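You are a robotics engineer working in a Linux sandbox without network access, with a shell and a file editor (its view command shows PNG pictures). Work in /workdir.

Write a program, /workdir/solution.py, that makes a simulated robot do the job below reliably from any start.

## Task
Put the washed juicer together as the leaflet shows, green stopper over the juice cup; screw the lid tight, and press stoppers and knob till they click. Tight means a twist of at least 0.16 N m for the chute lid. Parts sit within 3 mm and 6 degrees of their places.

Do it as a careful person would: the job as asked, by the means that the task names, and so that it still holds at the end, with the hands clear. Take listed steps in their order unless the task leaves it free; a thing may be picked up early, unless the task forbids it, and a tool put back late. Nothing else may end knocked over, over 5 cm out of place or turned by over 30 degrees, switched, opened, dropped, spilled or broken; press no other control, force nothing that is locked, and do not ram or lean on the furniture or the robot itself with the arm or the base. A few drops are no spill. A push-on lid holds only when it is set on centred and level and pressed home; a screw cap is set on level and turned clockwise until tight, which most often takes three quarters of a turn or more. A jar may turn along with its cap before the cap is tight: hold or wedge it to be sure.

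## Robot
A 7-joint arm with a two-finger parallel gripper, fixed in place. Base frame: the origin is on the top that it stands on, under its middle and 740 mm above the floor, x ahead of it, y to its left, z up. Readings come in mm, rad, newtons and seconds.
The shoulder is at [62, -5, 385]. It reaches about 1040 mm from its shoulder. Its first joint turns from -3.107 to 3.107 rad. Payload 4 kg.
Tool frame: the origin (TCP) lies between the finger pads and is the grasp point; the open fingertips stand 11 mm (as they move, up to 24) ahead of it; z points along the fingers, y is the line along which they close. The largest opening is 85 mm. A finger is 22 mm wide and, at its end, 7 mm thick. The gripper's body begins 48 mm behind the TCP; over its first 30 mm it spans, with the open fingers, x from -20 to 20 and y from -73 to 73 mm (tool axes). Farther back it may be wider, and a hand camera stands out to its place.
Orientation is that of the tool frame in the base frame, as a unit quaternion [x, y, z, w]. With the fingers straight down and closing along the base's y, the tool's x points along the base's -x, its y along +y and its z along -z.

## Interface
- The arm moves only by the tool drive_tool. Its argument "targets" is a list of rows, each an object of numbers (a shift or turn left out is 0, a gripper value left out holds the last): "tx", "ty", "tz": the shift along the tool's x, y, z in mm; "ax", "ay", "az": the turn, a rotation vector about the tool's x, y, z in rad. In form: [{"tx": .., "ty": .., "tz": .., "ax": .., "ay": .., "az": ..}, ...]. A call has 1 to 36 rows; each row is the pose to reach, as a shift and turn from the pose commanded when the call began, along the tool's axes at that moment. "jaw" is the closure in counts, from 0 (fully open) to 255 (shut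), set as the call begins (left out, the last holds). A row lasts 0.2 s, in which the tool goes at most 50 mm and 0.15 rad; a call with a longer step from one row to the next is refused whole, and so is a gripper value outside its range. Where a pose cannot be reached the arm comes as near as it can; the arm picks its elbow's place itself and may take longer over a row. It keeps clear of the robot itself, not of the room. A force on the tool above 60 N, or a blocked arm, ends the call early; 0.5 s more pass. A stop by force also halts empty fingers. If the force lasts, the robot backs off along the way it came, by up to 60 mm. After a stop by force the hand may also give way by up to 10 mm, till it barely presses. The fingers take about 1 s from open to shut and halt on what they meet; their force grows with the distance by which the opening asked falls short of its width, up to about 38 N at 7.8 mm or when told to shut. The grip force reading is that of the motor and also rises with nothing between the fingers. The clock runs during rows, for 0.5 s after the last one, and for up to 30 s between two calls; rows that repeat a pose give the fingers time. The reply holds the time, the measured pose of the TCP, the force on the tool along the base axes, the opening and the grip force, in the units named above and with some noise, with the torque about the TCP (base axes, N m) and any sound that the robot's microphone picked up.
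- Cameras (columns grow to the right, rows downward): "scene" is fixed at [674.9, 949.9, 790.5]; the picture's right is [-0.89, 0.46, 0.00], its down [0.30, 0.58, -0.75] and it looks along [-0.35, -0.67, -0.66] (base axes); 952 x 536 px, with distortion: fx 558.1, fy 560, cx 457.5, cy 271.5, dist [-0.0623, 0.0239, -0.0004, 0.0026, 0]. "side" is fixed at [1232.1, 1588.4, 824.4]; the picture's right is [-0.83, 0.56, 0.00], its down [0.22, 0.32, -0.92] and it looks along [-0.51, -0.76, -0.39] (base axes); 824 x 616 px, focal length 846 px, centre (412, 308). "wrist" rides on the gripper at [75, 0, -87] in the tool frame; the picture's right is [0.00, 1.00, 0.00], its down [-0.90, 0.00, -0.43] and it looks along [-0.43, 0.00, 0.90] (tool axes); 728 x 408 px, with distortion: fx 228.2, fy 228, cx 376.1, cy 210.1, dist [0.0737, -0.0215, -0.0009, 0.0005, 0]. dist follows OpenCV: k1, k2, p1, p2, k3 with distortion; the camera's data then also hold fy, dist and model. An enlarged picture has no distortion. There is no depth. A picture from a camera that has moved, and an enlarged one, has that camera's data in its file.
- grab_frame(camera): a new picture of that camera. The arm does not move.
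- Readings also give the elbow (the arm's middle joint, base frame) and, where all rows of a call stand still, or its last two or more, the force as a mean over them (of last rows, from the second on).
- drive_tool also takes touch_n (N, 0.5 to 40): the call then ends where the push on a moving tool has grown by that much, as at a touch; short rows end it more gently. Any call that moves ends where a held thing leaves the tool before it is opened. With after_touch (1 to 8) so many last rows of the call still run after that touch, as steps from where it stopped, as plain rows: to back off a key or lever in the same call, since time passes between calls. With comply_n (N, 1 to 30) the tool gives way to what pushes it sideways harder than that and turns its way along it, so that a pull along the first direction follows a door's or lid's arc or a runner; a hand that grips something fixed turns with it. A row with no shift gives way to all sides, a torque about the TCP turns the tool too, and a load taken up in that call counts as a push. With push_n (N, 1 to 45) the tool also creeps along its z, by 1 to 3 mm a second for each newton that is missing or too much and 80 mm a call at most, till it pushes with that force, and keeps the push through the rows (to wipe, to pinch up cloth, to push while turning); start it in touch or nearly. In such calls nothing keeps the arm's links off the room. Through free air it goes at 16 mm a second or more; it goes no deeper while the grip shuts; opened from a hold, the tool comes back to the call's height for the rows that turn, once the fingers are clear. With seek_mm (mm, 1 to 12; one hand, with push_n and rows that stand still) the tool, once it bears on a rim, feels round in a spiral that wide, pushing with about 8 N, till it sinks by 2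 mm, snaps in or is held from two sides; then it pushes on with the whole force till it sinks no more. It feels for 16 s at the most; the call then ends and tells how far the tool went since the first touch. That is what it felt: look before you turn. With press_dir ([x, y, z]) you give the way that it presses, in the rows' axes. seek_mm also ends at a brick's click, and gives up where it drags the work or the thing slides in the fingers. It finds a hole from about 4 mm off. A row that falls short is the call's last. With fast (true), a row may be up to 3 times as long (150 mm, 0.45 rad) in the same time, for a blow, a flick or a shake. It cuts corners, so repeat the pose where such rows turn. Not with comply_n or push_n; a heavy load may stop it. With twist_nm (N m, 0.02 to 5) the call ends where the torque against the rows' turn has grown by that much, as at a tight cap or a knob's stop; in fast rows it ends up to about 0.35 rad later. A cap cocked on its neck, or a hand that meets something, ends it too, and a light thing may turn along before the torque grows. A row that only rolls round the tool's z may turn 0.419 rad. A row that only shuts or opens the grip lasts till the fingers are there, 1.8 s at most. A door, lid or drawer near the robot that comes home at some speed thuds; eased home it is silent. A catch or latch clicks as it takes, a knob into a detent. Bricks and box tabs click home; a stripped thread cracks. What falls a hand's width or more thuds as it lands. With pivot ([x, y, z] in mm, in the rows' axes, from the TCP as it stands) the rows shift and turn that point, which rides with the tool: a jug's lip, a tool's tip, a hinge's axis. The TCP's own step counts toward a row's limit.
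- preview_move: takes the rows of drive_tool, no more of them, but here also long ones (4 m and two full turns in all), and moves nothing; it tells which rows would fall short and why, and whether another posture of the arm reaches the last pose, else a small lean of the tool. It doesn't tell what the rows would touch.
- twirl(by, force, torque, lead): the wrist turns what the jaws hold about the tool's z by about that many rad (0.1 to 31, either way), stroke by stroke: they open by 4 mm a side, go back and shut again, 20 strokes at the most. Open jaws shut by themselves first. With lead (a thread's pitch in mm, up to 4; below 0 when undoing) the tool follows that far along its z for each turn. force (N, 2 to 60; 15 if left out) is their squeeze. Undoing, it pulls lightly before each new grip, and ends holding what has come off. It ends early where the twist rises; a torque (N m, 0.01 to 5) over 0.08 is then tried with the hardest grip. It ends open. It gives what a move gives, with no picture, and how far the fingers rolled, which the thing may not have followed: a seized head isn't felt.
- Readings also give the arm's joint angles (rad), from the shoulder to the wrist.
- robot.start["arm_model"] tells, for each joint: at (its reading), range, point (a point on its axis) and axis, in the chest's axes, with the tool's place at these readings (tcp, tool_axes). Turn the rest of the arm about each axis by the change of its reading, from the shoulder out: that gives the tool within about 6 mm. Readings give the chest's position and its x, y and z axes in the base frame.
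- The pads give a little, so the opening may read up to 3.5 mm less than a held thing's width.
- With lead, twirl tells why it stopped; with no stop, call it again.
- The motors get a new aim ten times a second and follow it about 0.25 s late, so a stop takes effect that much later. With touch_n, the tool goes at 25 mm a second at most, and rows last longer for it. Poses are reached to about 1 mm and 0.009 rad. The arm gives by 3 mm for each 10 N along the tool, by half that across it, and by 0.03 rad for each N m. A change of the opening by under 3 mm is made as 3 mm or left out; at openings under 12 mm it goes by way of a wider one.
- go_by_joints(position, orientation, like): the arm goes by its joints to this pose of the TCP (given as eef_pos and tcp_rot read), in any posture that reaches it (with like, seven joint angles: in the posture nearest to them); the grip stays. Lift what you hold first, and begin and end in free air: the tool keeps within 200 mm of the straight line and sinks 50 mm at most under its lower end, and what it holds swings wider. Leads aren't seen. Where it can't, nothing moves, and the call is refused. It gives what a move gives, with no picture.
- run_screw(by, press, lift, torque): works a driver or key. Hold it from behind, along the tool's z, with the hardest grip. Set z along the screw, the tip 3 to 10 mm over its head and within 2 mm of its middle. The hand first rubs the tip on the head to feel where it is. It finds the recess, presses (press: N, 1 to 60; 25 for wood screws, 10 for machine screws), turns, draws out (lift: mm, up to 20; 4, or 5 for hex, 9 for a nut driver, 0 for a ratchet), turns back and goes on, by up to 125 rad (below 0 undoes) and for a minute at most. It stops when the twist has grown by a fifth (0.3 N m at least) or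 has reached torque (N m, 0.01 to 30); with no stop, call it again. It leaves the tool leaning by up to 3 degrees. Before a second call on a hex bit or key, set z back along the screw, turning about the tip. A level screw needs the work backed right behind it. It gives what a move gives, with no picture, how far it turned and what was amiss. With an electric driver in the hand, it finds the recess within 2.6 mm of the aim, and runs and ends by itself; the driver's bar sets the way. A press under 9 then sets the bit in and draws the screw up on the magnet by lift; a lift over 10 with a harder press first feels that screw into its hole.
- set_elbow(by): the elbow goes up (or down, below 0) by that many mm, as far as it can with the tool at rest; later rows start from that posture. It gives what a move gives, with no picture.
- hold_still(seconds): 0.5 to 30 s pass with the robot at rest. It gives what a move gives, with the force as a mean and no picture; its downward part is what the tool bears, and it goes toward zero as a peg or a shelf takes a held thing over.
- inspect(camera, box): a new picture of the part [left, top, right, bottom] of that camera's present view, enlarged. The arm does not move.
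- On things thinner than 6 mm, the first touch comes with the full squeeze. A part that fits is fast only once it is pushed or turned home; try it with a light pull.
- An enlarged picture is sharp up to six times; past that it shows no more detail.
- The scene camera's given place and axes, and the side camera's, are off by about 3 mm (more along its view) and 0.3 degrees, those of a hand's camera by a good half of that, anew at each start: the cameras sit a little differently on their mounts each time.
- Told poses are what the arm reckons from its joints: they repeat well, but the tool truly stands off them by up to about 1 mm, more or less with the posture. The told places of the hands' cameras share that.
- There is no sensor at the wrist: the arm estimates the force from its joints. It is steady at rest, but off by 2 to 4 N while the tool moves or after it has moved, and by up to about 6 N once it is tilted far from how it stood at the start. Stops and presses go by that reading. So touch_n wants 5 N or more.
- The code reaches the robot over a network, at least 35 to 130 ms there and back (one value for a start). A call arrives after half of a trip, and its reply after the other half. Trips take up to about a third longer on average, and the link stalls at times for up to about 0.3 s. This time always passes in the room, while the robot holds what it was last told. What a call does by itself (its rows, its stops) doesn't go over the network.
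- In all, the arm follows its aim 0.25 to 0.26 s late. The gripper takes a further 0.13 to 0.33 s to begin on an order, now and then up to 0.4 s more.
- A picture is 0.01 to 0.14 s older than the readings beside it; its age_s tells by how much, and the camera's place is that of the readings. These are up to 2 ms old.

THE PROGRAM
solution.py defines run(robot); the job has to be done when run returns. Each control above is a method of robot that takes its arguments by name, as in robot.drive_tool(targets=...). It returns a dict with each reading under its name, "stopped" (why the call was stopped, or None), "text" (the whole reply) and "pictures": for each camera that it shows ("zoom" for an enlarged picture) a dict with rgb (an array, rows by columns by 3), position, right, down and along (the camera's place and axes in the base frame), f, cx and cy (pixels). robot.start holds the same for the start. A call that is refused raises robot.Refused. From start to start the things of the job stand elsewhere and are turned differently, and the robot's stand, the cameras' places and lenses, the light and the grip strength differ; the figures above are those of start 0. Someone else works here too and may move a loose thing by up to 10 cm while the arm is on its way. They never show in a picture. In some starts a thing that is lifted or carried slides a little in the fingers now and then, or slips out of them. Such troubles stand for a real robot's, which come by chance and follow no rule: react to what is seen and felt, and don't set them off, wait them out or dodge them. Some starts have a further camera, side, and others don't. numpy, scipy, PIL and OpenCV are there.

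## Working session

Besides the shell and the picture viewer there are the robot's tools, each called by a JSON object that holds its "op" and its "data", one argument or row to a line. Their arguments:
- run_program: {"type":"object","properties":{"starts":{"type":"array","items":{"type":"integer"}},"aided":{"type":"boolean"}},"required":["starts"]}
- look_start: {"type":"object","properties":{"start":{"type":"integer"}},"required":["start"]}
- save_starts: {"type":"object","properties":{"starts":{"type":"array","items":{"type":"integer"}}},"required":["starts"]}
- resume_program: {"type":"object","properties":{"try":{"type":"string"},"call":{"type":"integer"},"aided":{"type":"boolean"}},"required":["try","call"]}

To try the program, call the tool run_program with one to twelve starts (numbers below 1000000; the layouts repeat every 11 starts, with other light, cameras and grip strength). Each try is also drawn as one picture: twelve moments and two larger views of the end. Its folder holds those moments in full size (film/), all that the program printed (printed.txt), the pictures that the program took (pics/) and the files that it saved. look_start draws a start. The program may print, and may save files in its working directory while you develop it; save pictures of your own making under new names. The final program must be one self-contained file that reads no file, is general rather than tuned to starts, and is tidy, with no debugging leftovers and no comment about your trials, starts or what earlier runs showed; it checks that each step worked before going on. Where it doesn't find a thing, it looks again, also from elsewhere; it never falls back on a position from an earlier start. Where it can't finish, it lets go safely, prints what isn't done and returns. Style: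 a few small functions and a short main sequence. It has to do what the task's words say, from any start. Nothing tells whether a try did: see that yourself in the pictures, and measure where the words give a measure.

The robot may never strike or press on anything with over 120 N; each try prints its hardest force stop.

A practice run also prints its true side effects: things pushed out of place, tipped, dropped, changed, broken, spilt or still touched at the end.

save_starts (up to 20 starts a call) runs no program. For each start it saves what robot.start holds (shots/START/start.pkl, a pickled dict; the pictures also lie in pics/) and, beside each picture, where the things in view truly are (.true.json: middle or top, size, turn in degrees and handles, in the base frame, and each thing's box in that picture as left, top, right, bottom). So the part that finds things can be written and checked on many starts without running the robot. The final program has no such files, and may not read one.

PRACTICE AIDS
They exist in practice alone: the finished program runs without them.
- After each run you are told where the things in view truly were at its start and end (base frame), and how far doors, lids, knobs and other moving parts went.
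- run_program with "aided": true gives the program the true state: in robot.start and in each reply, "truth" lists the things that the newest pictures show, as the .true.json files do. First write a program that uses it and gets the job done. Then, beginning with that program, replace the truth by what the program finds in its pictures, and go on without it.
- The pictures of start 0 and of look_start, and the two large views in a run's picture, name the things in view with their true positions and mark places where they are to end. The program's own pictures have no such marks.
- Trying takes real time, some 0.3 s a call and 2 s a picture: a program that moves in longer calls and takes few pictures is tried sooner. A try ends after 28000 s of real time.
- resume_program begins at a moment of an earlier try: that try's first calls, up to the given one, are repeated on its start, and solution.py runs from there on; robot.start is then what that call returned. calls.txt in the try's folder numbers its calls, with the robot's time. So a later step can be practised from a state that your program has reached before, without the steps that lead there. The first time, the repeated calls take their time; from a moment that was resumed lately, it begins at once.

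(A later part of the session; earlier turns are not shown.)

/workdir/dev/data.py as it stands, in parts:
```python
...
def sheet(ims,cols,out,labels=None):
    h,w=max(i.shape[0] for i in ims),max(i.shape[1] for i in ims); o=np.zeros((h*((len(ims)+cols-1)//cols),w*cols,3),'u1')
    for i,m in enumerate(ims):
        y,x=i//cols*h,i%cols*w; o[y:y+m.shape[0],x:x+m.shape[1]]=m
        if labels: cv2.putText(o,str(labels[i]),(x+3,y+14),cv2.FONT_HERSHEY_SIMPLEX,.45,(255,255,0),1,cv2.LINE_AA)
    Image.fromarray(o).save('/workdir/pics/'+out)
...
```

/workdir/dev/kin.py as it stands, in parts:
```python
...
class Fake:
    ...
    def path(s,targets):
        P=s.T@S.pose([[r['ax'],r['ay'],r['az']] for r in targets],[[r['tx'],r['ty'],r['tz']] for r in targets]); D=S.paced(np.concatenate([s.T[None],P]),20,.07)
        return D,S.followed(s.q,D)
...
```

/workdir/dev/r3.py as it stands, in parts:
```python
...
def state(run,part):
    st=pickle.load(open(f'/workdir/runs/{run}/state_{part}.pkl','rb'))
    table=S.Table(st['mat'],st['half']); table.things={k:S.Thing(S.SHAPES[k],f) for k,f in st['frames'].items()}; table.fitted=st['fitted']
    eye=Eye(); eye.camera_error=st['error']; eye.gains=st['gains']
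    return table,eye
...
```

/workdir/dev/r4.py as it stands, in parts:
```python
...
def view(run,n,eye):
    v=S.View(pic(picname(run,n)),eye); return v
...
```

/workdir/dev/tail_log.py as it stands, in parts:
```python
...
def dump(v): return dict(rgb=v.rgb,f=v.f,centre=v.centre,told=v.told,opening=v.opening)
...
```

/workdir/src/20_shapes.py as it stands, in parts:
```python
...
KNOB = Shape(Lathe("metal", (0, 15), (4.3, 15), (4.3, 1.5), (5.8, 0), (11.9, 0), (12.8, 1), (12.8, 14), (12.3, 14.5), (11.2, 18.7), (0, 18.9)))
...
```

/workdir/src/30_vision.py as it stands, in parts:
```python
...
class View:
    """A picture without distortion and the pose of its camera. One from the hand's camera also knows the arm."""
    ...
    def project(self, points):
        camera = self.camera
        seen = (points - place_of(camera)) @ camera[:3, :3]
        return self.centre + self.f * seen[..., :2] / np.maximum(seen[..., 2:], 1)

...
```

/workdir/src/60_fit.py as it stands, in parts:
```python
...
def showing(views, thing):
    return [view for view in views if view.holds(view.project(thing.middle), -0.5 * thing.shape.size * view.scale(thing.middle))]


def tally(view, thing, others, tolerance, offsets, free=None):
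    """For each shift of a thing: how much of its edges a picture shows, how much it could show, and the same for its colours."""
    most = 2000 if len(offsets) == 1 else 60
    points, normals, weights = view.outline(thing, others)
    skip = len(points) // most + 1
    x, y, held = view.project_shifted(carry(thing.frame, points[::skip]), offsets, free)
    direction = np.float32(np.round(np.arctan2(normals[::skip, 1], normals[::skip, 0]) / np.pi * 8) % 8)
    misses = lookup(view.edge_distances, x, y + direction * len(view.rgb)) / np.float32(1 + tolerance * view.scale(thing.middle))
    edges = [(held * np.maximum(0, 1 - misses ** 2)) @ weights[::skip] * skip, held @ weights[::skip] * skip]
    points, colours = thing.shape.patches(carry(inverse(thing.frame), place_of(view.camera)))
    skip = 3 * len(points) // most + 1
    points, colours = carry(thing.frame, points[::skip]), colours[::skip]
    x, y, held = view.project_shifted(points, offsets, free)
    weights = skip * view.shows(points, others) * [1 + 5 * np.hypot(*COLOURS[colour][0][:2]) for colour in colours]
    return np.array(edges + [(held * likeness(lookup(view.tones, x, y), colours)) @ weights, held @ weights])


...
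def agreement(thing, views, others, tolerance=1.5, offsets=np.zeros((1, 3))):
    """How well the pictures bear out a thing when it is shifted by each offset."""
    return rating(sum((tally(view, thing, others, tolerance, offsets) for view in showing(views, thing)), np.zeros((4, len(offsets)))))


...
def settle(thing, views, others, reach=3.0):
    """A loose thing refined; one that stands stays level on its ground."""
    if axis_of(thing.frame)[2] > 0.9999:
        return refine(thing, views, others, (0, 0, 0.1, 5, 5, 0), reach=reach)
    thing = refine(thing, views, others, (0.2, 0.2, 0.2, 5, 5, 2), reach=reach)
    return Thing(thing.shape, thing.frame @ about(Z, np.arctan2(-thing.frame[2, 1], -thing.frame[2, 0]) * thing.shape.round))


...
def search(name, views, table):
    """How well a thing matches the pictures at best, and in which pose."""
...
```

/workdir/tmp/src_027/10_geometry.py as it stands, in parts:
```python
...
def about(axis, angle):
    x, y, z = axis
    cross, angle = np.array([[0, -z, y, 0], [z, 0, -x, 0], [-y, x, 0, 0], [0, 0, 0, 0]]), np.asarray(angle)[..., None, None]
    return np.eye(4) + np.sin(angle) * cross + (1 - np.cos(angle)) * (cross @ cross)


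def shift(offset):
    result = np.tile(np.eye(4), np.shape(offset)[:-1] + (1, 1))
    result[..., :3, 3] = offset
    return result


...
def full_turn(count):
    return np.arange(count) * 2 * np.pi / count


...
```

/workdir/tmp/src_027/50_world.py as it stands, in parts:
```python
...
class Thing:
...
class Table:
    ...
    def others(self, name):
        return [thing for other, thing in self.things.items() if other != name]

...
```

```bash
cd /workdir; cat src/50_world.py src/90_main.py; cat dev/s5.py dev/s11.py dev/v1.py dev/v2.py dev/r3.py dev/r4.py dev/data.py
```

```text
# ---------------------------------------------------------------- the table and free ways over it

MAT_TOP, TRAY_TOP, TRAY_HALF = 12.0, 20.0, np.array([145, 75])


@dataclass(eq=False)
class Thing:
    shape: Shape
    frame: np.ndarray

    @property
    def middle(self):
        return carry(self.frame, self.shape.middle)

    @property
    def corners(self):
        return carry(self.frame, self.shape.corners)

    def distance(self, points):
        return self.shape.distance(carry(inverse(self.frame), points))


class Table:
    """What is known of the mat and of the things on and around it. The mat's y points towards the robot."""

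    def __init__(self, mat, half):
        self.mat, self.half, self.things, self.fitted = mat, half, {}, []
        self.heading, self.mishaps = np.eye(4), []  # the tool pose last made for, and those at which something went wrong

    def others(self, name):
        return [thing for other, thing in self.things.items() if other != name]

    def slabs(self):
        """The frames, half sides and heights of what things rest on: the mat, and the tray of the motor base."""
        base = self.things.get("base")
        return [(self.mat, self.half, MAT_TOP)] + ([(shift(-Z * base.frame[2, 3]) @ base.frame, TRAY_HALF, TRAY_TOP)] if base else [])

    def ground(self, places):
        """The height of the ground under places."""
        return np.max([top * np.all(abs(carry(inverse(frame), places)[..., :2]) < half, -1) for frame, half, top in self.slabs()], 0)

    def levels(self, spot, radius):
        """The heights that the ground has near a spot."""
        return np.unique(self.ground(spot + radius * about(Z, full_turn(12))[:, :3, 0]))

    def grounded(self, thing):
        """A thing that seems a little above or in the ground, set on it."""
        height = np.min(thing.corners[:, 2] - self.ground(thing.corners * 0.9 + thing.middle * 0.1))
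        return Thing(thing.shape, shift(-Z * height) @ thing.frame) if abs(height) < 3.5 else thing

    def vacant_ground(self, things):
        """A fine grid of places on and around the mat, and which of them these things leave free."""
        x, y = np.meshgrid(*(np.arange(-half - 170, half + 170, 3.0) for half in self.half))
        places = carry(self.mat, np.dstack([x, y, 0 * x]))
        places[..., 2] = self.ground(places)
        vacant = self.room_distance(places) > 0
        for thing in things:
            vacant &= length(places[..., :2] - thing.middle[:2]) > thing.shape.radius
        return places, vacant

    def ground_distance(self, points):
        slabs = [box_distance(carry(inverse(frame), points), [*-half, -50], [*half, top]) for frame, half, top in self.slabs()]
        return np.min([points[..., 2], *slabs], 0)

    def room_distance(self, points):
        """The distance to the robot's own stand, to the wall, and to the strip behind the mat where the leaflet leans."""
        x, y, z = np.moveaxis(carry(inverse(self.mat), points), -1, 0)
        leaflet = np.maximum(np.maximum(self.half[1] + 25 + 0.35 * z - y, z - 275), 35 - x)
        column = np.maximum(length(points[..., :2] - SHOULDER[:2]) - 55, z - 440)
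        pole = length(points[..., :2] - POLE) - 40
        return np.min([leaflet, column, pole, box_distance(points, (-110, -132, 0), (124, 245, 105)), x + self.half[0] + 170], 0)

    def gap(self, points, radii, skip=None):
        """For each group of spheres, how far it stays from everything but the skipped thing."""
        gaps = self.ground_distance(points) - radii
        above = gaps.min(-1) > 0
        points, left = points[above], gaps[above] + radii
        left, squares = np.minimum(left, self.room_distance(points)), length(points) ** 2
        for thing in self.others(skip):
            near = squares - 2 * points @ thing.middle < (thing.shape.size + radii + 25) ** 2 - thing.middle @ thing.middle
            left[near] = np.minimum(left[near], thing.distance(points[near])) if near.any() else 0
        gaps[above] = left - radii
        return gaps.min(-1)

    def clearance(self, frames, spheres, skip=None):
        """The gap for spheres that ride on each of these frames."""
        return self.gap(carry(frames, spheres[0]), spheres[1], skip)

    def strain(self, joints):
        """What speaks against postures: joints near their ends, a twisted wrist, an elbow swung out, links near things."""
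        room = np.minimum(joints - JOINT_LOW, JOINT_HIGH - joints)
        cost, possible = np.full(joints.shape[:-1], np.inf), room.min(-1) > 0
        joints, room = joints[possible], room[possible]
        elbow, wrist = place_of(joint_frames(joints)[3:5])
        links = [elbow + (end - elbow) * share for end, shares in ((SHOULDER, (0, 0.2, 0.4)), (wrist, (0.25, 0.5, 0.75))) for share in shares]
        cramped = np.sum(np.maximum(0, 1 - room / [0.4, 0.3, 0.4, 0.2, 0.4, 0.3, 0.8]) ** 2, 1)
        swung = abs(np.cross(unit((wrist - SHOULDER) * [1, 1, 0]), elbow - SHOULDER)[:, 2])
        cost[possible] = np.where(self.gap(np.stack(links, 1), 65) > 0, 2 * cramped + swung / 200 + 0.2 * abs(joints[:, 4]), np.inf)
        return cost

    def effort(self, tools, near=None):
        """The postures for tool poses, and what speaks against each, counting the way from the joint angles near."""
        options = postures(tools)
        cost = self.strain(options) + 0.8 * (options[..., 5] < 0) + (0 if near is None else 0.3 * length(options - near))
        for mishap in self.mishaps:
            cost += 1.5 * (length(place_of(tools) - place_of(mishap)) < 130) * (np.sum(tools[:, :3, :3] * mishap[:3, :3], (1, 2)) > 2.8)
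        return options, cost


def within_reach(tools):
    """Tool poses drawn in towards the shoulder, or pushed out from it, as far as the arm's reach demands."""
    wrist = wrist_of(tools)
    level = wrist * [1, 1, 0]
    reach = np.clip(length(level), *(np.sqrt(np.maximum(span ** 2 - wrist[..., 2] ** 2, 120 ** 2)) for span in (265, 718)))
    return shift(unit(level) * reach[..., None] - level) @ tools


def raised(tool, spheres, height):
    """A tool pose lifted till its spheres are above a height."""
    return within_reach(shift(Z * max(0, height - np.min(carry(tool, spheres[0])[:, 2] - spheres[1]))) @ tool)


def route(arm, table, goal, posture, spheres):
    """The lowest way to a pose and posture that keeps well clear of everything: straight up, across by the joints, straight down.

    Returns how much room it has to spare, its tool poses, and the joint angles of its stretch across."""
    best = -np.inf, None, None
    for height in range(140, 420, 40):
        up, down = (straight(tool, raised(tool, spheres, height), 6) for tool in (arm.tool, goal))
        across = np.linspace(followed(arm.joints, up)[-1], followed(posture, down)[-1], 17)
        path = np.concatenate([arm.tool[None], up, tool_pose(across[1:-1]), down[::-1], goal[None]])
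        gaps = table.clearance(path, spheres)
        wanted = [min(gaps[end], 20) - 2 + 0.03 * length(place_of(path) - place_of(path[end])) ** 1.3 for end in (0, -1)]
        spare = np.min(gaps - np.minimum(np.min(wanted, 0), 20) * np.r_[np.full(7, 0.3), np.ones(16), np.full(6, 0.3)])
        spare -= 10 * np.isinf(table.strain(across[4:]).max())
        best = (spare, path, across) if spare > best[0] + 1 else best
        if spare >= 0:
            break
    return best


def best_route(arm, table, goal, spheres, onward):
    """The route to the easiest posture from which the arm can go on along a path."""
    options, costs = (each[:, 0] for each in table.effort(goal[None], arm.joints))
    options, costs, best = options[np.isfinite(costs)], costs[np.isfinite(costs)], (-np.inf, None, None)
    costs += [np.minimum(table.strain(followed(option, onward)), 60).mean() for option in options]
    for option in options[np.argsort(costs)][np.sort(costs) < costs.min(initial=np.inf) + 8]:
        if best[0] < -3:
            best = max(best, route(arm, table, goal, option, spheres), key=lambda found: found[0])
    log('route', round(best[0], 1)) if best[0] < -3 else 0  #dev
    if best[0] < -25:
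        raise Trouble("the arm has no free way there")
    return best[1:]


def travel(arm, table, goal, opening=None, onward=()):
    """Takes the hand, with what it holds, to a pose over the things in its way. From there it can go on to the onward poses."""
    table.heading, spheres = goal, joined(hand_spheres(max(arm.opening, opening or 0)), arm.load_spheres())
    onward, jaw = paced(np.array([goal, goal, *onward]), 35, 0.12), {} if opening is None else {"jaw": jaw_counts(opening)}
    arm.raise_elbow()
    path, across = best_route(arm, table, goal, spheres, onward)
    if table.strain(followed(arm.joints, paced(np.concatenate([path, onward]), 35, 0.12)))[2:].max(initial=0) < 3.2:
        arm.follow(path, **jaw)
    else:
        arm.follow(path[:7], **jaw)
        arm.go_by_joints(across)
        arm.follow(np.concatenate([arm.tool[None], path[-7:]]))
    if arm.miss(goal) > 5:
        arm.follow(np.array([arm.tool, goal]))
    if arm.miss(goal) > 8:
        raise Trouble("the arm does not get there")


def viewpoint(arm, table, target, distance, side, across=None, name=None):
    """A tool pose from which the camera looks at a target from about that side, with the fingers out of the way.

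    The picture's long side lies along the direction called across, and nothing stands before the thing named."""
    azimuth, tilt, roll = combinations(full_turn(12), [0, 0.2, 0.4, 0.6, 0.8], full_turn(16))
    sights = shift(target) @ about(Z, azimuth) @ about(Y, tilt) @ about(Z, roll - azimuth + np.arctan2(*table.mat[1::-1, 0]))
    tools = sights @ shift(Z * distance) @ POINTING_DOWN @ about(X, -0.21) @ inverse(CAMERA)
    cost = table.effort(tools, arm.joints)[1].min(0) + 3 * angle_between(axis_of(sights), unit(side))
    if across is not None:
        cost += 8 * (1 - abs(tools[:, :3, 1] @ across))
    if name:
        points, eyes = table.things[name].corners[::5], target + distance * axis_of(sights[::16])
        cost += 4 * np.repeat([hidden_by(table.others(name), points, eye).mean() for eye in eyes], 16)
    spheres = hand_spheres(FULLY_OPEN)
    cost += np.maximum(0, 25 - table.clearance(tools, spheres))
    cost += np.maximum(0, 130 - np.min(carry(tools, spheres[0])[..., 2] - spheres[1], 1))
    if not np.isfinite(cost.min()):
        raise Trouble("no place to look from")
    return tools[np.argmin(cost)]


# ---------------------------------------------------------------- the job

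def face_robot(table, name):
    """The seal is the same both ways up: the end that is easier to reach counts as its top."""
    thing = table.things[name]
    if name == "seal" and axis_of(thing.frame) @ (2 * Z + unit((SHOULDER - thing.middle) * [1, 1, 0])) < 0:
        table.things[name] = Thing(thing.shape, thing.frame @ pose(X * np.pi, Z * thing.shape.height))


def recover(arm, table, name):
    """Takes what is still in the fingers back to where it came from, lowers it till it bears, and lets go."""
    with suppress(Trouble, arm.robot.Refused):
        if arm.load:
            put_down(arm, table, name, arm.origin)
    with suppress(Trouble, arm.robot.Refused):
        if arm.load:
            arm.glide(shift(-Z * (arm.carried.corners[:, 2].min() + 4)) @ arm.tool, step=4, touch_n=7)
    with suppress(Trouble, arm.robot.Refused):
        let_go(arm, table, name)


def fit_part(arm, table, name):
    """Looks at a part and moves it until it is seen in its place, then makes it fast."""
    arm.clicks, table.mishaps = 0, []
    arm.robot.watch = name  #dev
    for attempt in range(12):
        try:
            if attempt == 7 and name in table.things:
                look_again(arm, table, [name])
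            views = study(arm, table, name)
            face_robot(table, name)
            if seating(table, name, views) is not None:
                finish(arm, table, name, views)
                table.fitted.append(name)
                return
            move_part(arm, table, name, views, wary=attempt < 5)
        except (Trouble, arm.robot.Refused) as trouble:
            print(f"{name}: {trouble}")
            log(f"TROUBLE {name}: {trouble}")  #dev
            table.mishaps.append(table.heading)
            recover(arm, table, name)
    raise Trouble(f"the {name} does not go into its place")


def run(robot):
    arm, to_do = Arm(robot), list(PARTS)
    try:
        table = look_over_table(arm)
        while to_do:
            fit_part(arm, table, to_do[0])
            to_do.pop(0)
        print("The juicer is put together.")
    except (Trouble, robot.Refused) as trouble:
        print(f"Stopped, because {trouble}. Not done: {', '.join(to_do)}.")
    arm.stand_clear()
# redo the first search on saved survey pictures
from r4 import *
import time
from multiprocessing import Pool
def one(run):
    cv2.setNumThreads(1); t0=time.process_time()
    table,eye=state(run,'survey'); old=dict(table.things); table.things={'base':old['base']}
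    vs=[S.View(pic(f),eye) for f in sorted(glob.glob(f'/workdir/runs/{run}/pics/*_zoom.png'))[:10]]; out=[]
    for n in list(S.SHAPES)[1:]:
        sc,t=S.search(n,vs,table)
        if sc>S.FOUND: table.things[n]=t
        d=S.length(t.middle-old[n].middle) if t and n in old else -1
        if sc<.48 or abs(d)>2: out.append(f'{n} {sc:.2f} d{d:.0f}')
    return f'{run} {out} {time.process_time()-t0:.0f}s'
if __name__=='__main__':
    with Pool(2) as p:
        for o in p.imap(one,sys.argv[1:]): print(o,flush=True)
# first study of every non-upright or metal part in logged runs, from right and wrong guesses
from r4 import *
import time
from multiprocessing import Pool
names=list(S.PARTS)
def cases():
    for f in sorted(glob.glob('/workdir/runs/02[1236]_start*/log.txt')):
        run=f.split('/')[-2]; L=open(f).read().split('\n'); 
        for i,l in enumerate(L):
            if l.startswith('====='):
                name=l[6:]; ns=[]; true=None
                for m in L[i+1:]:
                    if re.match(r'#\d+ inspe',m):
                        ns.append(int(m.split()[0][1:])); k=re.search(r'TRUE \[(.*?)\] tilt (\d+)',m); true=(np.array(k[1].split(','),float),int(k[2])) if k else true
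                    if m.startswith('study'):
                        k=re.match(r'study (.*?) \[(.*?)\] \[(.*?)\] \[(.*?)\]',m)
                        if true and len(ns)<4 and (true[1]>5 or name in('knob','seal')): yield run,name,ns,true,np.array(k[4].split(),float)
                        break
def one(c):
    run,name,ns,true,ax=c; cv2.setNumThreads(1); i=names.index(name); table,eye=state(run,names[i-1] if i else 'survey')
    vs=[view(run,n,eye) for n in ns]; out=[]; t0=time.process_time(); t=table.things[name]
    for turn in (0,np.pi/2) if true[1]>45 and name in('knob','seal') else (0,):
        table.things[name]=S.Thing(t.shape,S.shift(t.middle)@S.about(S.Z,turn)@S.shift(-t.middle)@t.frame)
        u=S.measure(table,name,vs); out.append(f'e {(u.middle-true[0]).round(1)} ang {np.degrees(S.angle_between(S.axis_of(u.frame),S.unit(ax))):.0f} sc {S.agreement(u,vs,table.others(name))[0]:.2f}')
    return f'{run} {name} tilt {true[1]} '+' | '.join(out)+f' {time.process_time()-t0:.0f}s'
if __name__=='__main__':
    with Pool(2) as p:
        for o in p.imap(one,[c for c in cases() if not sys.argv[1:] or c[1] in sys.argv[1:]]): print(o,flush=True)
from r4 import *
run='028_start88'; table,eye=state(run,'survey')
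vs=[S.View(pic(f),eye) for f in sorted(glob.glob(f'/workdir/runs/{run}/pics/*_zoom.png'))[:10]]
true=S.Thing(S.KNOB,S.shift((552,-45,12.8))@S.about(S.Z,.1)@S.about(S.Y,np.pi/2)@S.shift(-S.KNOB.middle))
ims=[];lab=[]
for t in (table.things['knob'],true):
    o=table.others('knob')
    print(S.agreement(t,vs,o),S.agreement(S.settle(t,vs,o),vs,o))
    for v in S.showing(vs,t)[:4]:
        big=S.Thing(S.SIEVE,S.shift(t.middle-S.SIEVE.middle))
        ims+= [crop(v,big,300,[]),crop(v,big,300,[t])]; lab+=[str(S.tally(v,t,o,1.5,np.zeros((1,3)))[:,0].round()),'']
for n in (64,67,69): ims.append(crop(view(run,n,eye),S.Thing(S.SIEVE,S.shift((440,490,10))),300,[S.Thing(S.KNOB,S.shift((439.67,490.53,25.97))@S.about(S.X,-np.pi/2)@S.shift(-S.KNOB.middle))])); lab.append(n)
sheet(ims,5,'a.png',lab)
from r4 import *
def grad(v):
    dx,dy=(cv2.Sobel(v.smooth,cv2.CV_32F,*o,scale=8) for o in ((1,0),(0,1))); return dx,dy,np.sqrt(dx**2+dy**2).max(2)
if __name__=='__main__':
    for run in sorted(glob.glob('/workdir/runs/02[78]_start*')):
        run=os.path.basename(run); table,eye=state(run,'survey'); fs=sorted(glob.glob(f'/workdir/runs/{run}/pics/*_zoom.png'))
        out=[]
        for f in (fs[2],fs[6],fs[20],fs[21]):
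            v=S.View(pic(f),eye); dx,dy,g=grad(v); out+=[np.percentile(g,30),100*(cv2.Canny(dx.astype(np.int16),dy.astype(np.int16),64,128,L2gradient=True)>0).mean()]
        print(run,v.rgb.shape,np.round(out,1))
    run='028_start88'; table,eye=state(run,'survey'); ims=[]
    t=table.things['knob']; vs=S.showing([S.View(pic(f),eye) for f in sorted(glob.glob(f'/workdir/runs/{run}/pics/*_zoom.png'))[:10]],t)
    for v in (vs[0],view(run,64,eye)):
        dx,dy,g=grad(v); e=cv2.Canny(dx.astype(np.int16),dy.astype(np.int16),64,128,L2gradient=True)>0
        im=v.rgb.copy(); im[e]=(255,0,0); ims+=[cv2.resize(v.rgb,(728,408),interpolation=cv2.INTER_AREA),cv2.resize(im,(728,408),interpolation=cv2.INTER_AREA)]
    sheet(ims,2,'a.png')
from data import *
def state(run,part):
    st=pickle.load(open(f'/workdir/runs/{run}/state_{part}.pkl','rb'))
    table=S.Table(st['mat'],st['half']); table.things={k:S.Thing(S.SHAPES[k],f) for k,f in st['frames'].items()}; table.fitted=st['fitted']
    eye=Eye(); eye.camera_error=st['error']; eye.gains=st['gains']
    return table,eye
def joints(run,n):
    for l in open(f'/workdir/runs/{run}/log.txt'):
        if l.startswith(f'#{n} '): return np.array(re.search(r'\| q \[(.*?)\]',l)[1].split(','),float)
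if __name__=='__main__':
    table,eye=state('022_start48','pulp cup'); q=joints('022_start48',224); T=S.tool_pose(q); print(T)
    C,R=S.hand_spheres(58.3); P=S.carry(T,C)
    for k,t in table.things.items():
        if k!='sieve':
            d=t.distance(P)-R; i=d.argmin()
            if d[i]<25: print(k,d[i].round(1),C[i],R[i],P[i])
    d=table.room_distance(P)-R; i=d.argmin(); print('room',d[i],C[i],P[i])
    print(S.place_of(S.joint_frames(q)[3:5]))
from r3 import *
def picname(run,n):
    # n-th call of the log -> picture file
    k=0
    for l in open(f'/workdir/runs/{run}/log.txt'):
        if re.match(r'#\d+ (inspe|grab_)',l):
            k+=1
            if l.startswith(f'#{n} '): return sorted(glob.glob(f'/workdir/runs/{run}/pics/*_zoom.png'))[k-1]
def view(run,n,eye):
    v=S.View(pic(picname(run,n)),eye); return v
if __name__=='__main__':
    run=sys.argv[1]; ims=[cv2.resize(pic(picname(run,int(n)))['rgb'],None,fx=.75,fy=.75,interpolation=cv2.INTER_AREA) for n in sys.argv[2:]]
    sheet(ims,2,'a.png',sys.argv[2:])
import sys,glob,json,pickle,re,numpy as np,cv2,importlib,os,types
from PIL import Image
np.set_printoptions(suppress=True,precision=2,linewidth=200)
def load():
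    m=types.ModuleType('S'); sys.modules['S']=m
    src=''.join(open(f).read() for f in sorted(glob.glob('/workdir/src/*.py')))
    open('/workdir/tmp/S_%d.py'%os.getuid(),'w').write(src)
    exec(compile(src,'/workdir/tmp/S_%d.py'%os.getuid(),'exec'),m.__dict__); return m
S=load(); S.log=lambda *a: None
KEY={'clear juice cup':'juice cup','black pulp cup':'pulp cup','green froth sieve':'sieve','juicer drum':'drum','orange shaft seal':'seal','grey wiper frame':'wiper','mesh strainer':'strainer','brown auger':'auger','red hopper':'hopper','black pusher':'pusher','mesh brush':'brush','green juice stopper':'green stopper','yellow pulp stopper':'yellow stopper','chute lid':'lid','speed knob':'knob','juicer motor base':'base'}
def truth(n):
    out={}
    for f in glob.glob(f'/workdir/shots/{n%11}/pics/*.true.json'):
        for t in json.load(open(f))['things']:
            if t['name'] in KEY: out[KEY[t['name']]]=t
    return out
class Eye:
    def __init__(s): s.camera_error=np.eye(4); s.opening=85.; s.gains=np.ones(3)
def pic(f):
    p=json.load(open(f[:-4]+'.json')); p['rgb']=np.array(Image.open(f).convert('RGB')); return p
def views(run,eye=None,pat='*_zoom.png'):
    eye=eye or Eye()
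    return [S.View(pic(f),eye) for f in sorted(glob.glob(f'{run}/pics/{pat}'))]
def survey(n):
    return views(f'/workdir/runs/007_start{n+11}')
def draw(v,things,scale=2,sp=1.5,img=None):
    im=cv2.resize(v.rgb,None,fx=scale,fy=scale,interpolation=cv2.INTER_CUBIC) if img is None else img
    for t in things:
        p,_,w=t.shape.edges(S.carry(S.inverse(t.frame),S.place_of(v.camera)))
        for (x,y),k in zip((v.project(S.carry(t.frame,p))+.5)*scale-.5,w):
            if abs(x)<5000 and abs(y)<5000: cv2.circle(im,(int(round(x*16)),int(round(y*16))),10,(255,0,255) if k>.5 else (0,255,255),-1,cv2.LINE_AA,4)
    return im
def crop(v,t,size=360,things=None,sp=3):
    c=v.project(t.middle); r=max(np.abs(v.project(S.carry(t.frame,t.shape.corners))-c).max()*1.15,10)
    k=size/2/r; M=np.array([[k,0,size/2-k*c[0]],[0,k,size/2-k*c[1]]])
    im=cv2.warpAffine(v.rgb,M,(size,size),flags=cv2.INTER_CUBIC)
    for u in things if things is not None else [t]:
        p,_,w=u.shape.edges(S.carry(S.inverse(u.frame),S.place_of(v.camera)))
        for (x,y),q in zip(v.project(S.carry(u.frame,p))*k+M[:,2],w):
            if abs(x)<5000 and abs(y)<5000: cv2.circle(im,(int(round(x*16)),int(round(y*16))),12,(255,0,255) if q>.5 else (0,255,255),-1,cv2.LINE_AA,4)
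    return im
def sheet(ims,cols,out,labels=None):
    h,w=max(i.shape[0] for i in ims),max(i.shape[1] for i in ims); o=np.zeros((h*((len(ims)+cols-1)//cols),w*cols,3),'u1')
    for i,m in enumerate(ims):
        y,x=i//cols*h,i%cols*w; o[y:y+m.shape[0],x:x+m.shape[1]]=m
        if labels: cv2.putText(o,str(labels[i]),(x+3,y+14),cv2.FONT_HERSHEY_SIMPLEX,.45,(255,255,0),1,cv2.LINE_AA)
    Image.fromarray(o).save('/workdir/pics/'+out)
def undump(d,eye):
    v=S.View.__new__(S.View); v.__dict__.update(d); v.arm=eye; v.size=np.array(v.rgb.shape[1::-1]); v.tool=v.told@S.inverse(S.CAMERA); return v
def found(n):
    mat,half,F=pickle.load(open(f'/workdir/tmp/found{n}.pkl','rb'))
    table=S.Table(F['base']@S.shift((0,-50,-12)),np.array([450.,180])); table.things={k:S.Thing(S.SHAPES[k],f) for k,f in F.items()}
    j=table.things['juice cup']
    if j.frame[2,2]<0: table.things['juice cup']=S.Thing(j.shape,S.shift(np.r_[j.middle[:2],12]))
    return table
def studied(s):
    d=pickle.load(open(f'/workdir/runs/008_start{s}/study.pkl','rb')); eye=Eye(); eye.camera_error=d['error']; eye.gains=d['gains']
    table=found(s%11); table.things['base']=S.Thing(S.BASE,d['base'])
    return table,{k:[undump(v,eye) for v in vs] for k,vs in d['views'].items()}
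def err(t,th):
    if t is None or th is None: return ''
    c=S.carry(th.frame,th.shape.corners); tilt=np.degrees(S.angle_between(S.axis_of(th.frame),S.Z))
    mid=th.middle; e=mid-t['centre']
    bad=S.length(e[:2])>1.8 or abs(e[2])>2 or abs(tilt-t['tilt'])>3
    return f"e {e.round(1)} tilt {tilt:.0f}/{t['tilt']} low {c[:,2].min():.1f}"+(' BAD' if bad else '')
```

```bash
cd /workdir; cp -r src tmp/src_028; cd dev; export OMP_NUM_THREADS=1 OPENBLAS_NUM_THREADS=1; timeout 200 python3 v2.py
```

```text
027_start60 (409, 728, 3) [24.6  4.1 26.1  5.6 24.9  4.6 20.9  3.2]
027_start63 (409, 728, 3) [25.8  5.7 22.3  4.2 20.7  4.  18.1  4. ]
027_start66 (409, 728, 3) [30.1  4.7 31.   5.6 28.1  3.9 27.8  4.6]
027_start67 (409, 728, 3) [23.7  4.7 24.8  5.  21.   3.5 19.7  3.3]
027_start71 (409, 728, 3) [54.3 12.6 58.6 14.2 53.8 12.2 49.8 11. ]
027_start74 (409, 728, 3) [57.5 12.5 52.5 10.8 51.2 10.1 50.1  8.9]
027_start75 (409, 728, 3) [39.5  5.  42.4  7.  39.6  5.6 38.2  4.4]
027_start76 (409, 728, 3) [32.7  5.8 31.1  5.  28.7  4.1 25.9  2.1]
027_start80 (409, 728, 3) [22.2  4.3 23.7  5.3 20.5  3.  18.8  3. ]
027_start81 (409, 728, 3) [28.   4.6 34.1  6.  27.   3.4 23.1  1.8]
028_start88 (409, 728, 3) [45.2  6.9 46.5  7.7 41.2  5.1 39.3  3.6]
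028_start89 (409, 728, 3) [50.9  9.5 51.4  9.7 56.1 12.  44.4  6.2]
028_start90 (409, 728, 3) [29.8  4.8 30.3  4.9 33.8  7.8 27.8  2.4]
028_start91 (409, 728, 3) [37.8  7.  33.4  5.  35.   6.6 30.8  2. ]
028_start92 (409, 728, 3) [43.3  7.  39.6  5.6 42.3  7.3 37.8  3.9]
028_start93 (409, 728, 3) [26.6  4.  29.7  5.2 30.2  6.4 25.3  1.2]
028_start94 (409, 728, 3) [25.6  4.  24.8  4.1 26.6  5.4 21.7  1.5]
028_start95 (409, 728, 3) [46.5  7.3 48.7  8.3 60.7 12.  46.1  7.7]
028_start96 (409, 728, 3) [39.   6.7 35.2  4.9 41.3  8.5 35.6  4.5]
028_start97 (409, 728, 3) [33.3  5.2 29.5  4.  31.7  5.3 27.2  2.1]
028_start98 (409, 728, 3) [20.5  4.5 20.8  4.7 20.6  5.5 15.8  2. ]
```

View /workdir/pics/a.png

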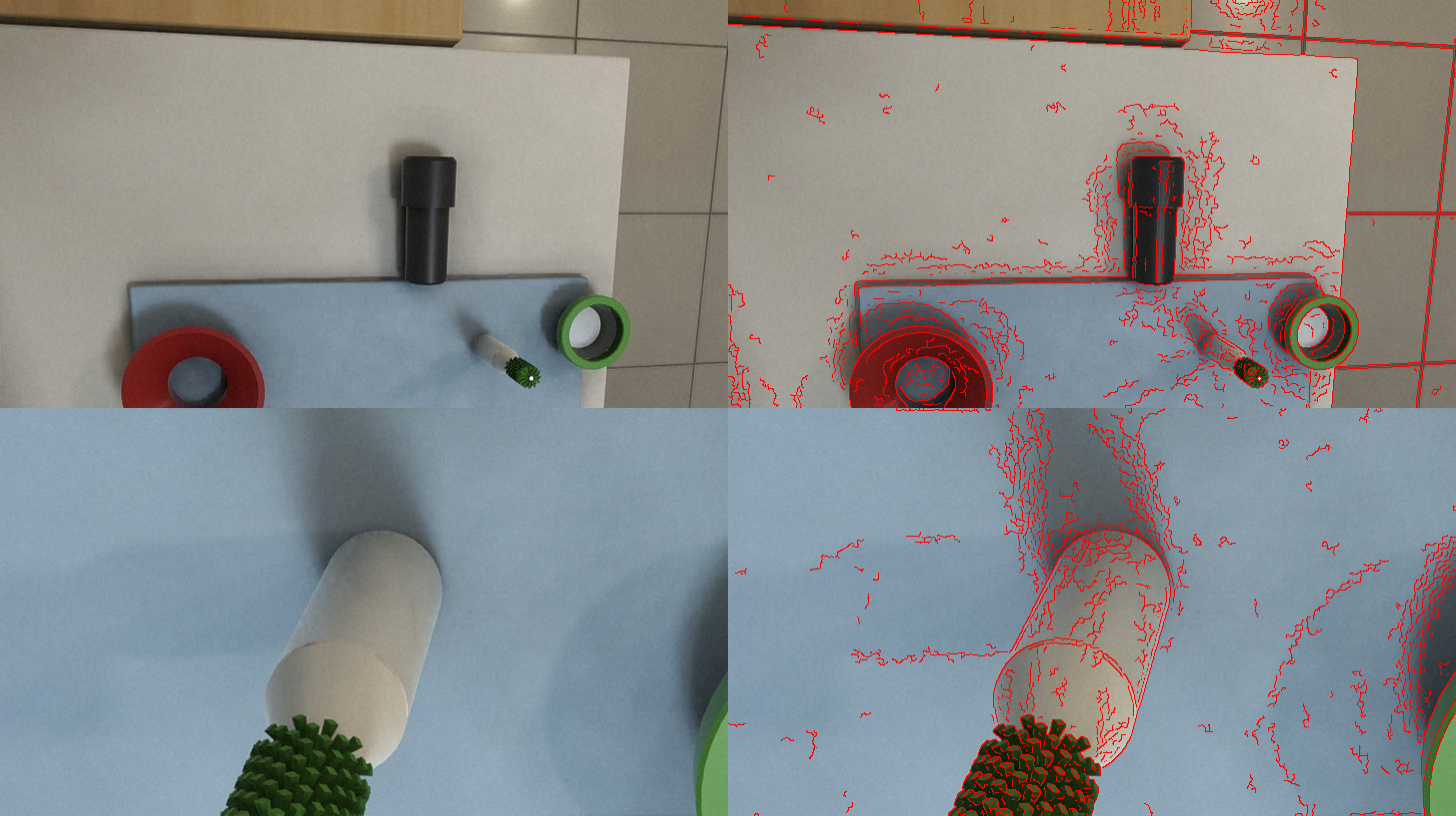

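```bash
cd /workdir/dev; cat > v3.py <<'E'
from r4 import *
def edges(v,mode):
    dx,dy=(cv2.Sobel(v.smooth,cv2.CV_32F,*o,scale=8) for o in ((1,0),(0,1)))
    g=np.sqrt(dx**2+dy**2); m=g.max(2); n=np.percentile(m,30)
    if mode==0: lo,hi=64,128
    if mode==1: lo,hi=max(64,2.2*n),max(128,4*n)
    if mode>=2:
        floor=cv2.morphologyEx(cv2.blur(m,(3,3)),cv2.MORPH_OPEN,np.ones((7,7)))
        k=(np.maximum(m-floor,0)/(m+1e-3))[...,None]; dx,dy=dx*k,dy*k
        lo,hi=((30+1.0*n),(60+2*n)) if mode==2 else ((30+.6*n),(70+1.3*n))
    return cv2.Canny(dx.astype(np.int16),dy.astype(np.int16),lo,hi,L2gradient=True)>0
if __name__=='__main__':
    ims=[]
    for run,n in (('028_start88',64),('027_start71',None)):
        table,eye=state(run,'survey')
        t=table.things['juice cup']; vs=S.showing([S.View(pic(f),eye) for f in sorted(glob.glob(f'/workdir/runs/{run}/pics/*_zoom.png'))[:10]],t)
        v=min(vs,key=lambda v:np.linalg.norm(v.project(t.middle)-v.size/2))
        for v in ([v,view(run,n,eye)] if n else [v]):
            for mode in (1,2):
                im=v.rgb.copy(); im[edges(v,mode)]=(255,0,0); ims.append(im)
    sheet(ims,2,'a.png')
E
export OMP_NUM_THREADS=1 OPENBLAS_NUM_THREADS=1; timeout 200 python3 v3.py
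```

```text
(no output)
```

View /workdir/pics/a.png

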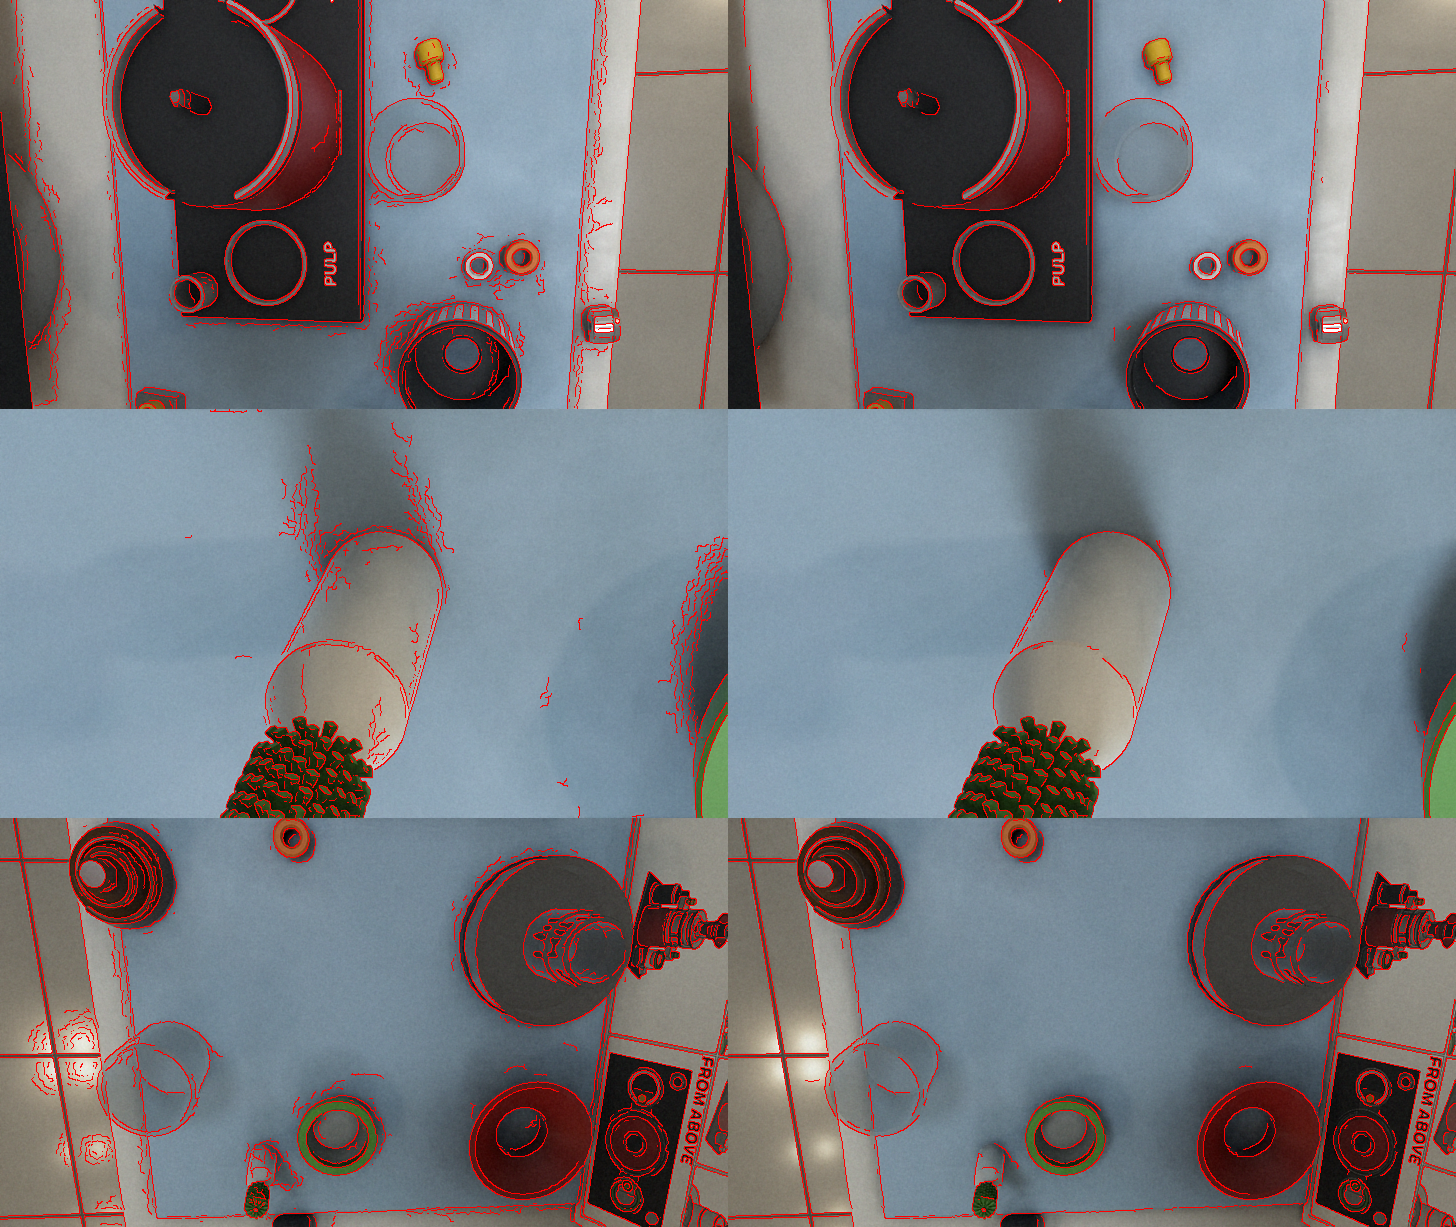

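```bash
cd /workdir/dev; cat > v4.py <<'E'
# true score and best false score in the survey, for edge modes
from v3 import *
from multiprocessing import Pool
def dist(v,mode):
    dx,dy=(cv2.Sobel(v.smooth,cv2.CV_32F,*o,scale=8) for o in ((1,0),(0,1))); e=edges(v,mode)
    angles = np.arctan2(2 * np.sum(dx * dy, 2), np.sum(dx ** 2 - dy ** 2, 2)) / 2
    return np.vstack([cv2.distanceTransform(np.uint8(~e | (abs(np.sin(angles - a)) > 0.4)), cv2.DIST_L2, 3) for a in S.full_turn(8) / 2])
def one(run):
    cv2.setNumThreads(1); table,eye=state(run,'survey')
    vs=[S.View(pic(f),eye) for f in sorted(glob.glob(f'/workdir/runs/{run}/pics/*_zoom.png'))[:10]]
    if run=='028_start88':
        table.things['knob']=S.settle(S.Thing(S.KNOB,S.shift((552,-45,12.8))@S.about(S.Z,.1)@S.about(S.Y,np.pi/2)@S.shift(-S.KNOB.middle)),vs,[])
    out={}
    for mode in (0,2,3):
        for v in vs: v.__dict__['edge_distances']=dist(v,mode)
        for n,t in list(table.things.items()):
            tr=S.agreement(t,vs,table.others(n))[0]; fa=np.nan
            if n in ('knob','juice cup'):
                table.things['x']=table.things.pop(n); fa=S.search(n,vs,table)[0]; table.things[n]=table.things.pop('x')
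            out[mode,n]=tr,fa
    return out
if __name__=='__main__':
    runs=[os.path.basename(r) for r in sorted(glob.glob('/workdir/runs/02[78]_start*'))]
    with Pool(2) as p: R=p.map(one,runs)
    pickle.dump((runs,R),open('/workdir/tmp/v4.pkl','wb'))
    for n in S.SHAPES:
        print(f'{n:15}',' | '.join(f"{np.min([r[m,n][0] for r in R if (m,n) in r]):.2f} {np.median([r[m,n][0] for r in R if (m,n) in r]):.2f}" for m in (0,2,3)))
    for n in ('knob','juice cup'):
        for run,r in zip(runs,R): print(run,n,' | '.join(f'{r[m,n][0]:.2f} {r[m,n][1]:.2f}' for m in (0,2,3)))
E
export OMP_NUM_THREADS=1 OPENBLAS_NUM_THREADS=1; time timeout 570 python3 v4.py
```

```text
real	9m30.016s
user	0m0.911s
sys	0m0.088s
```

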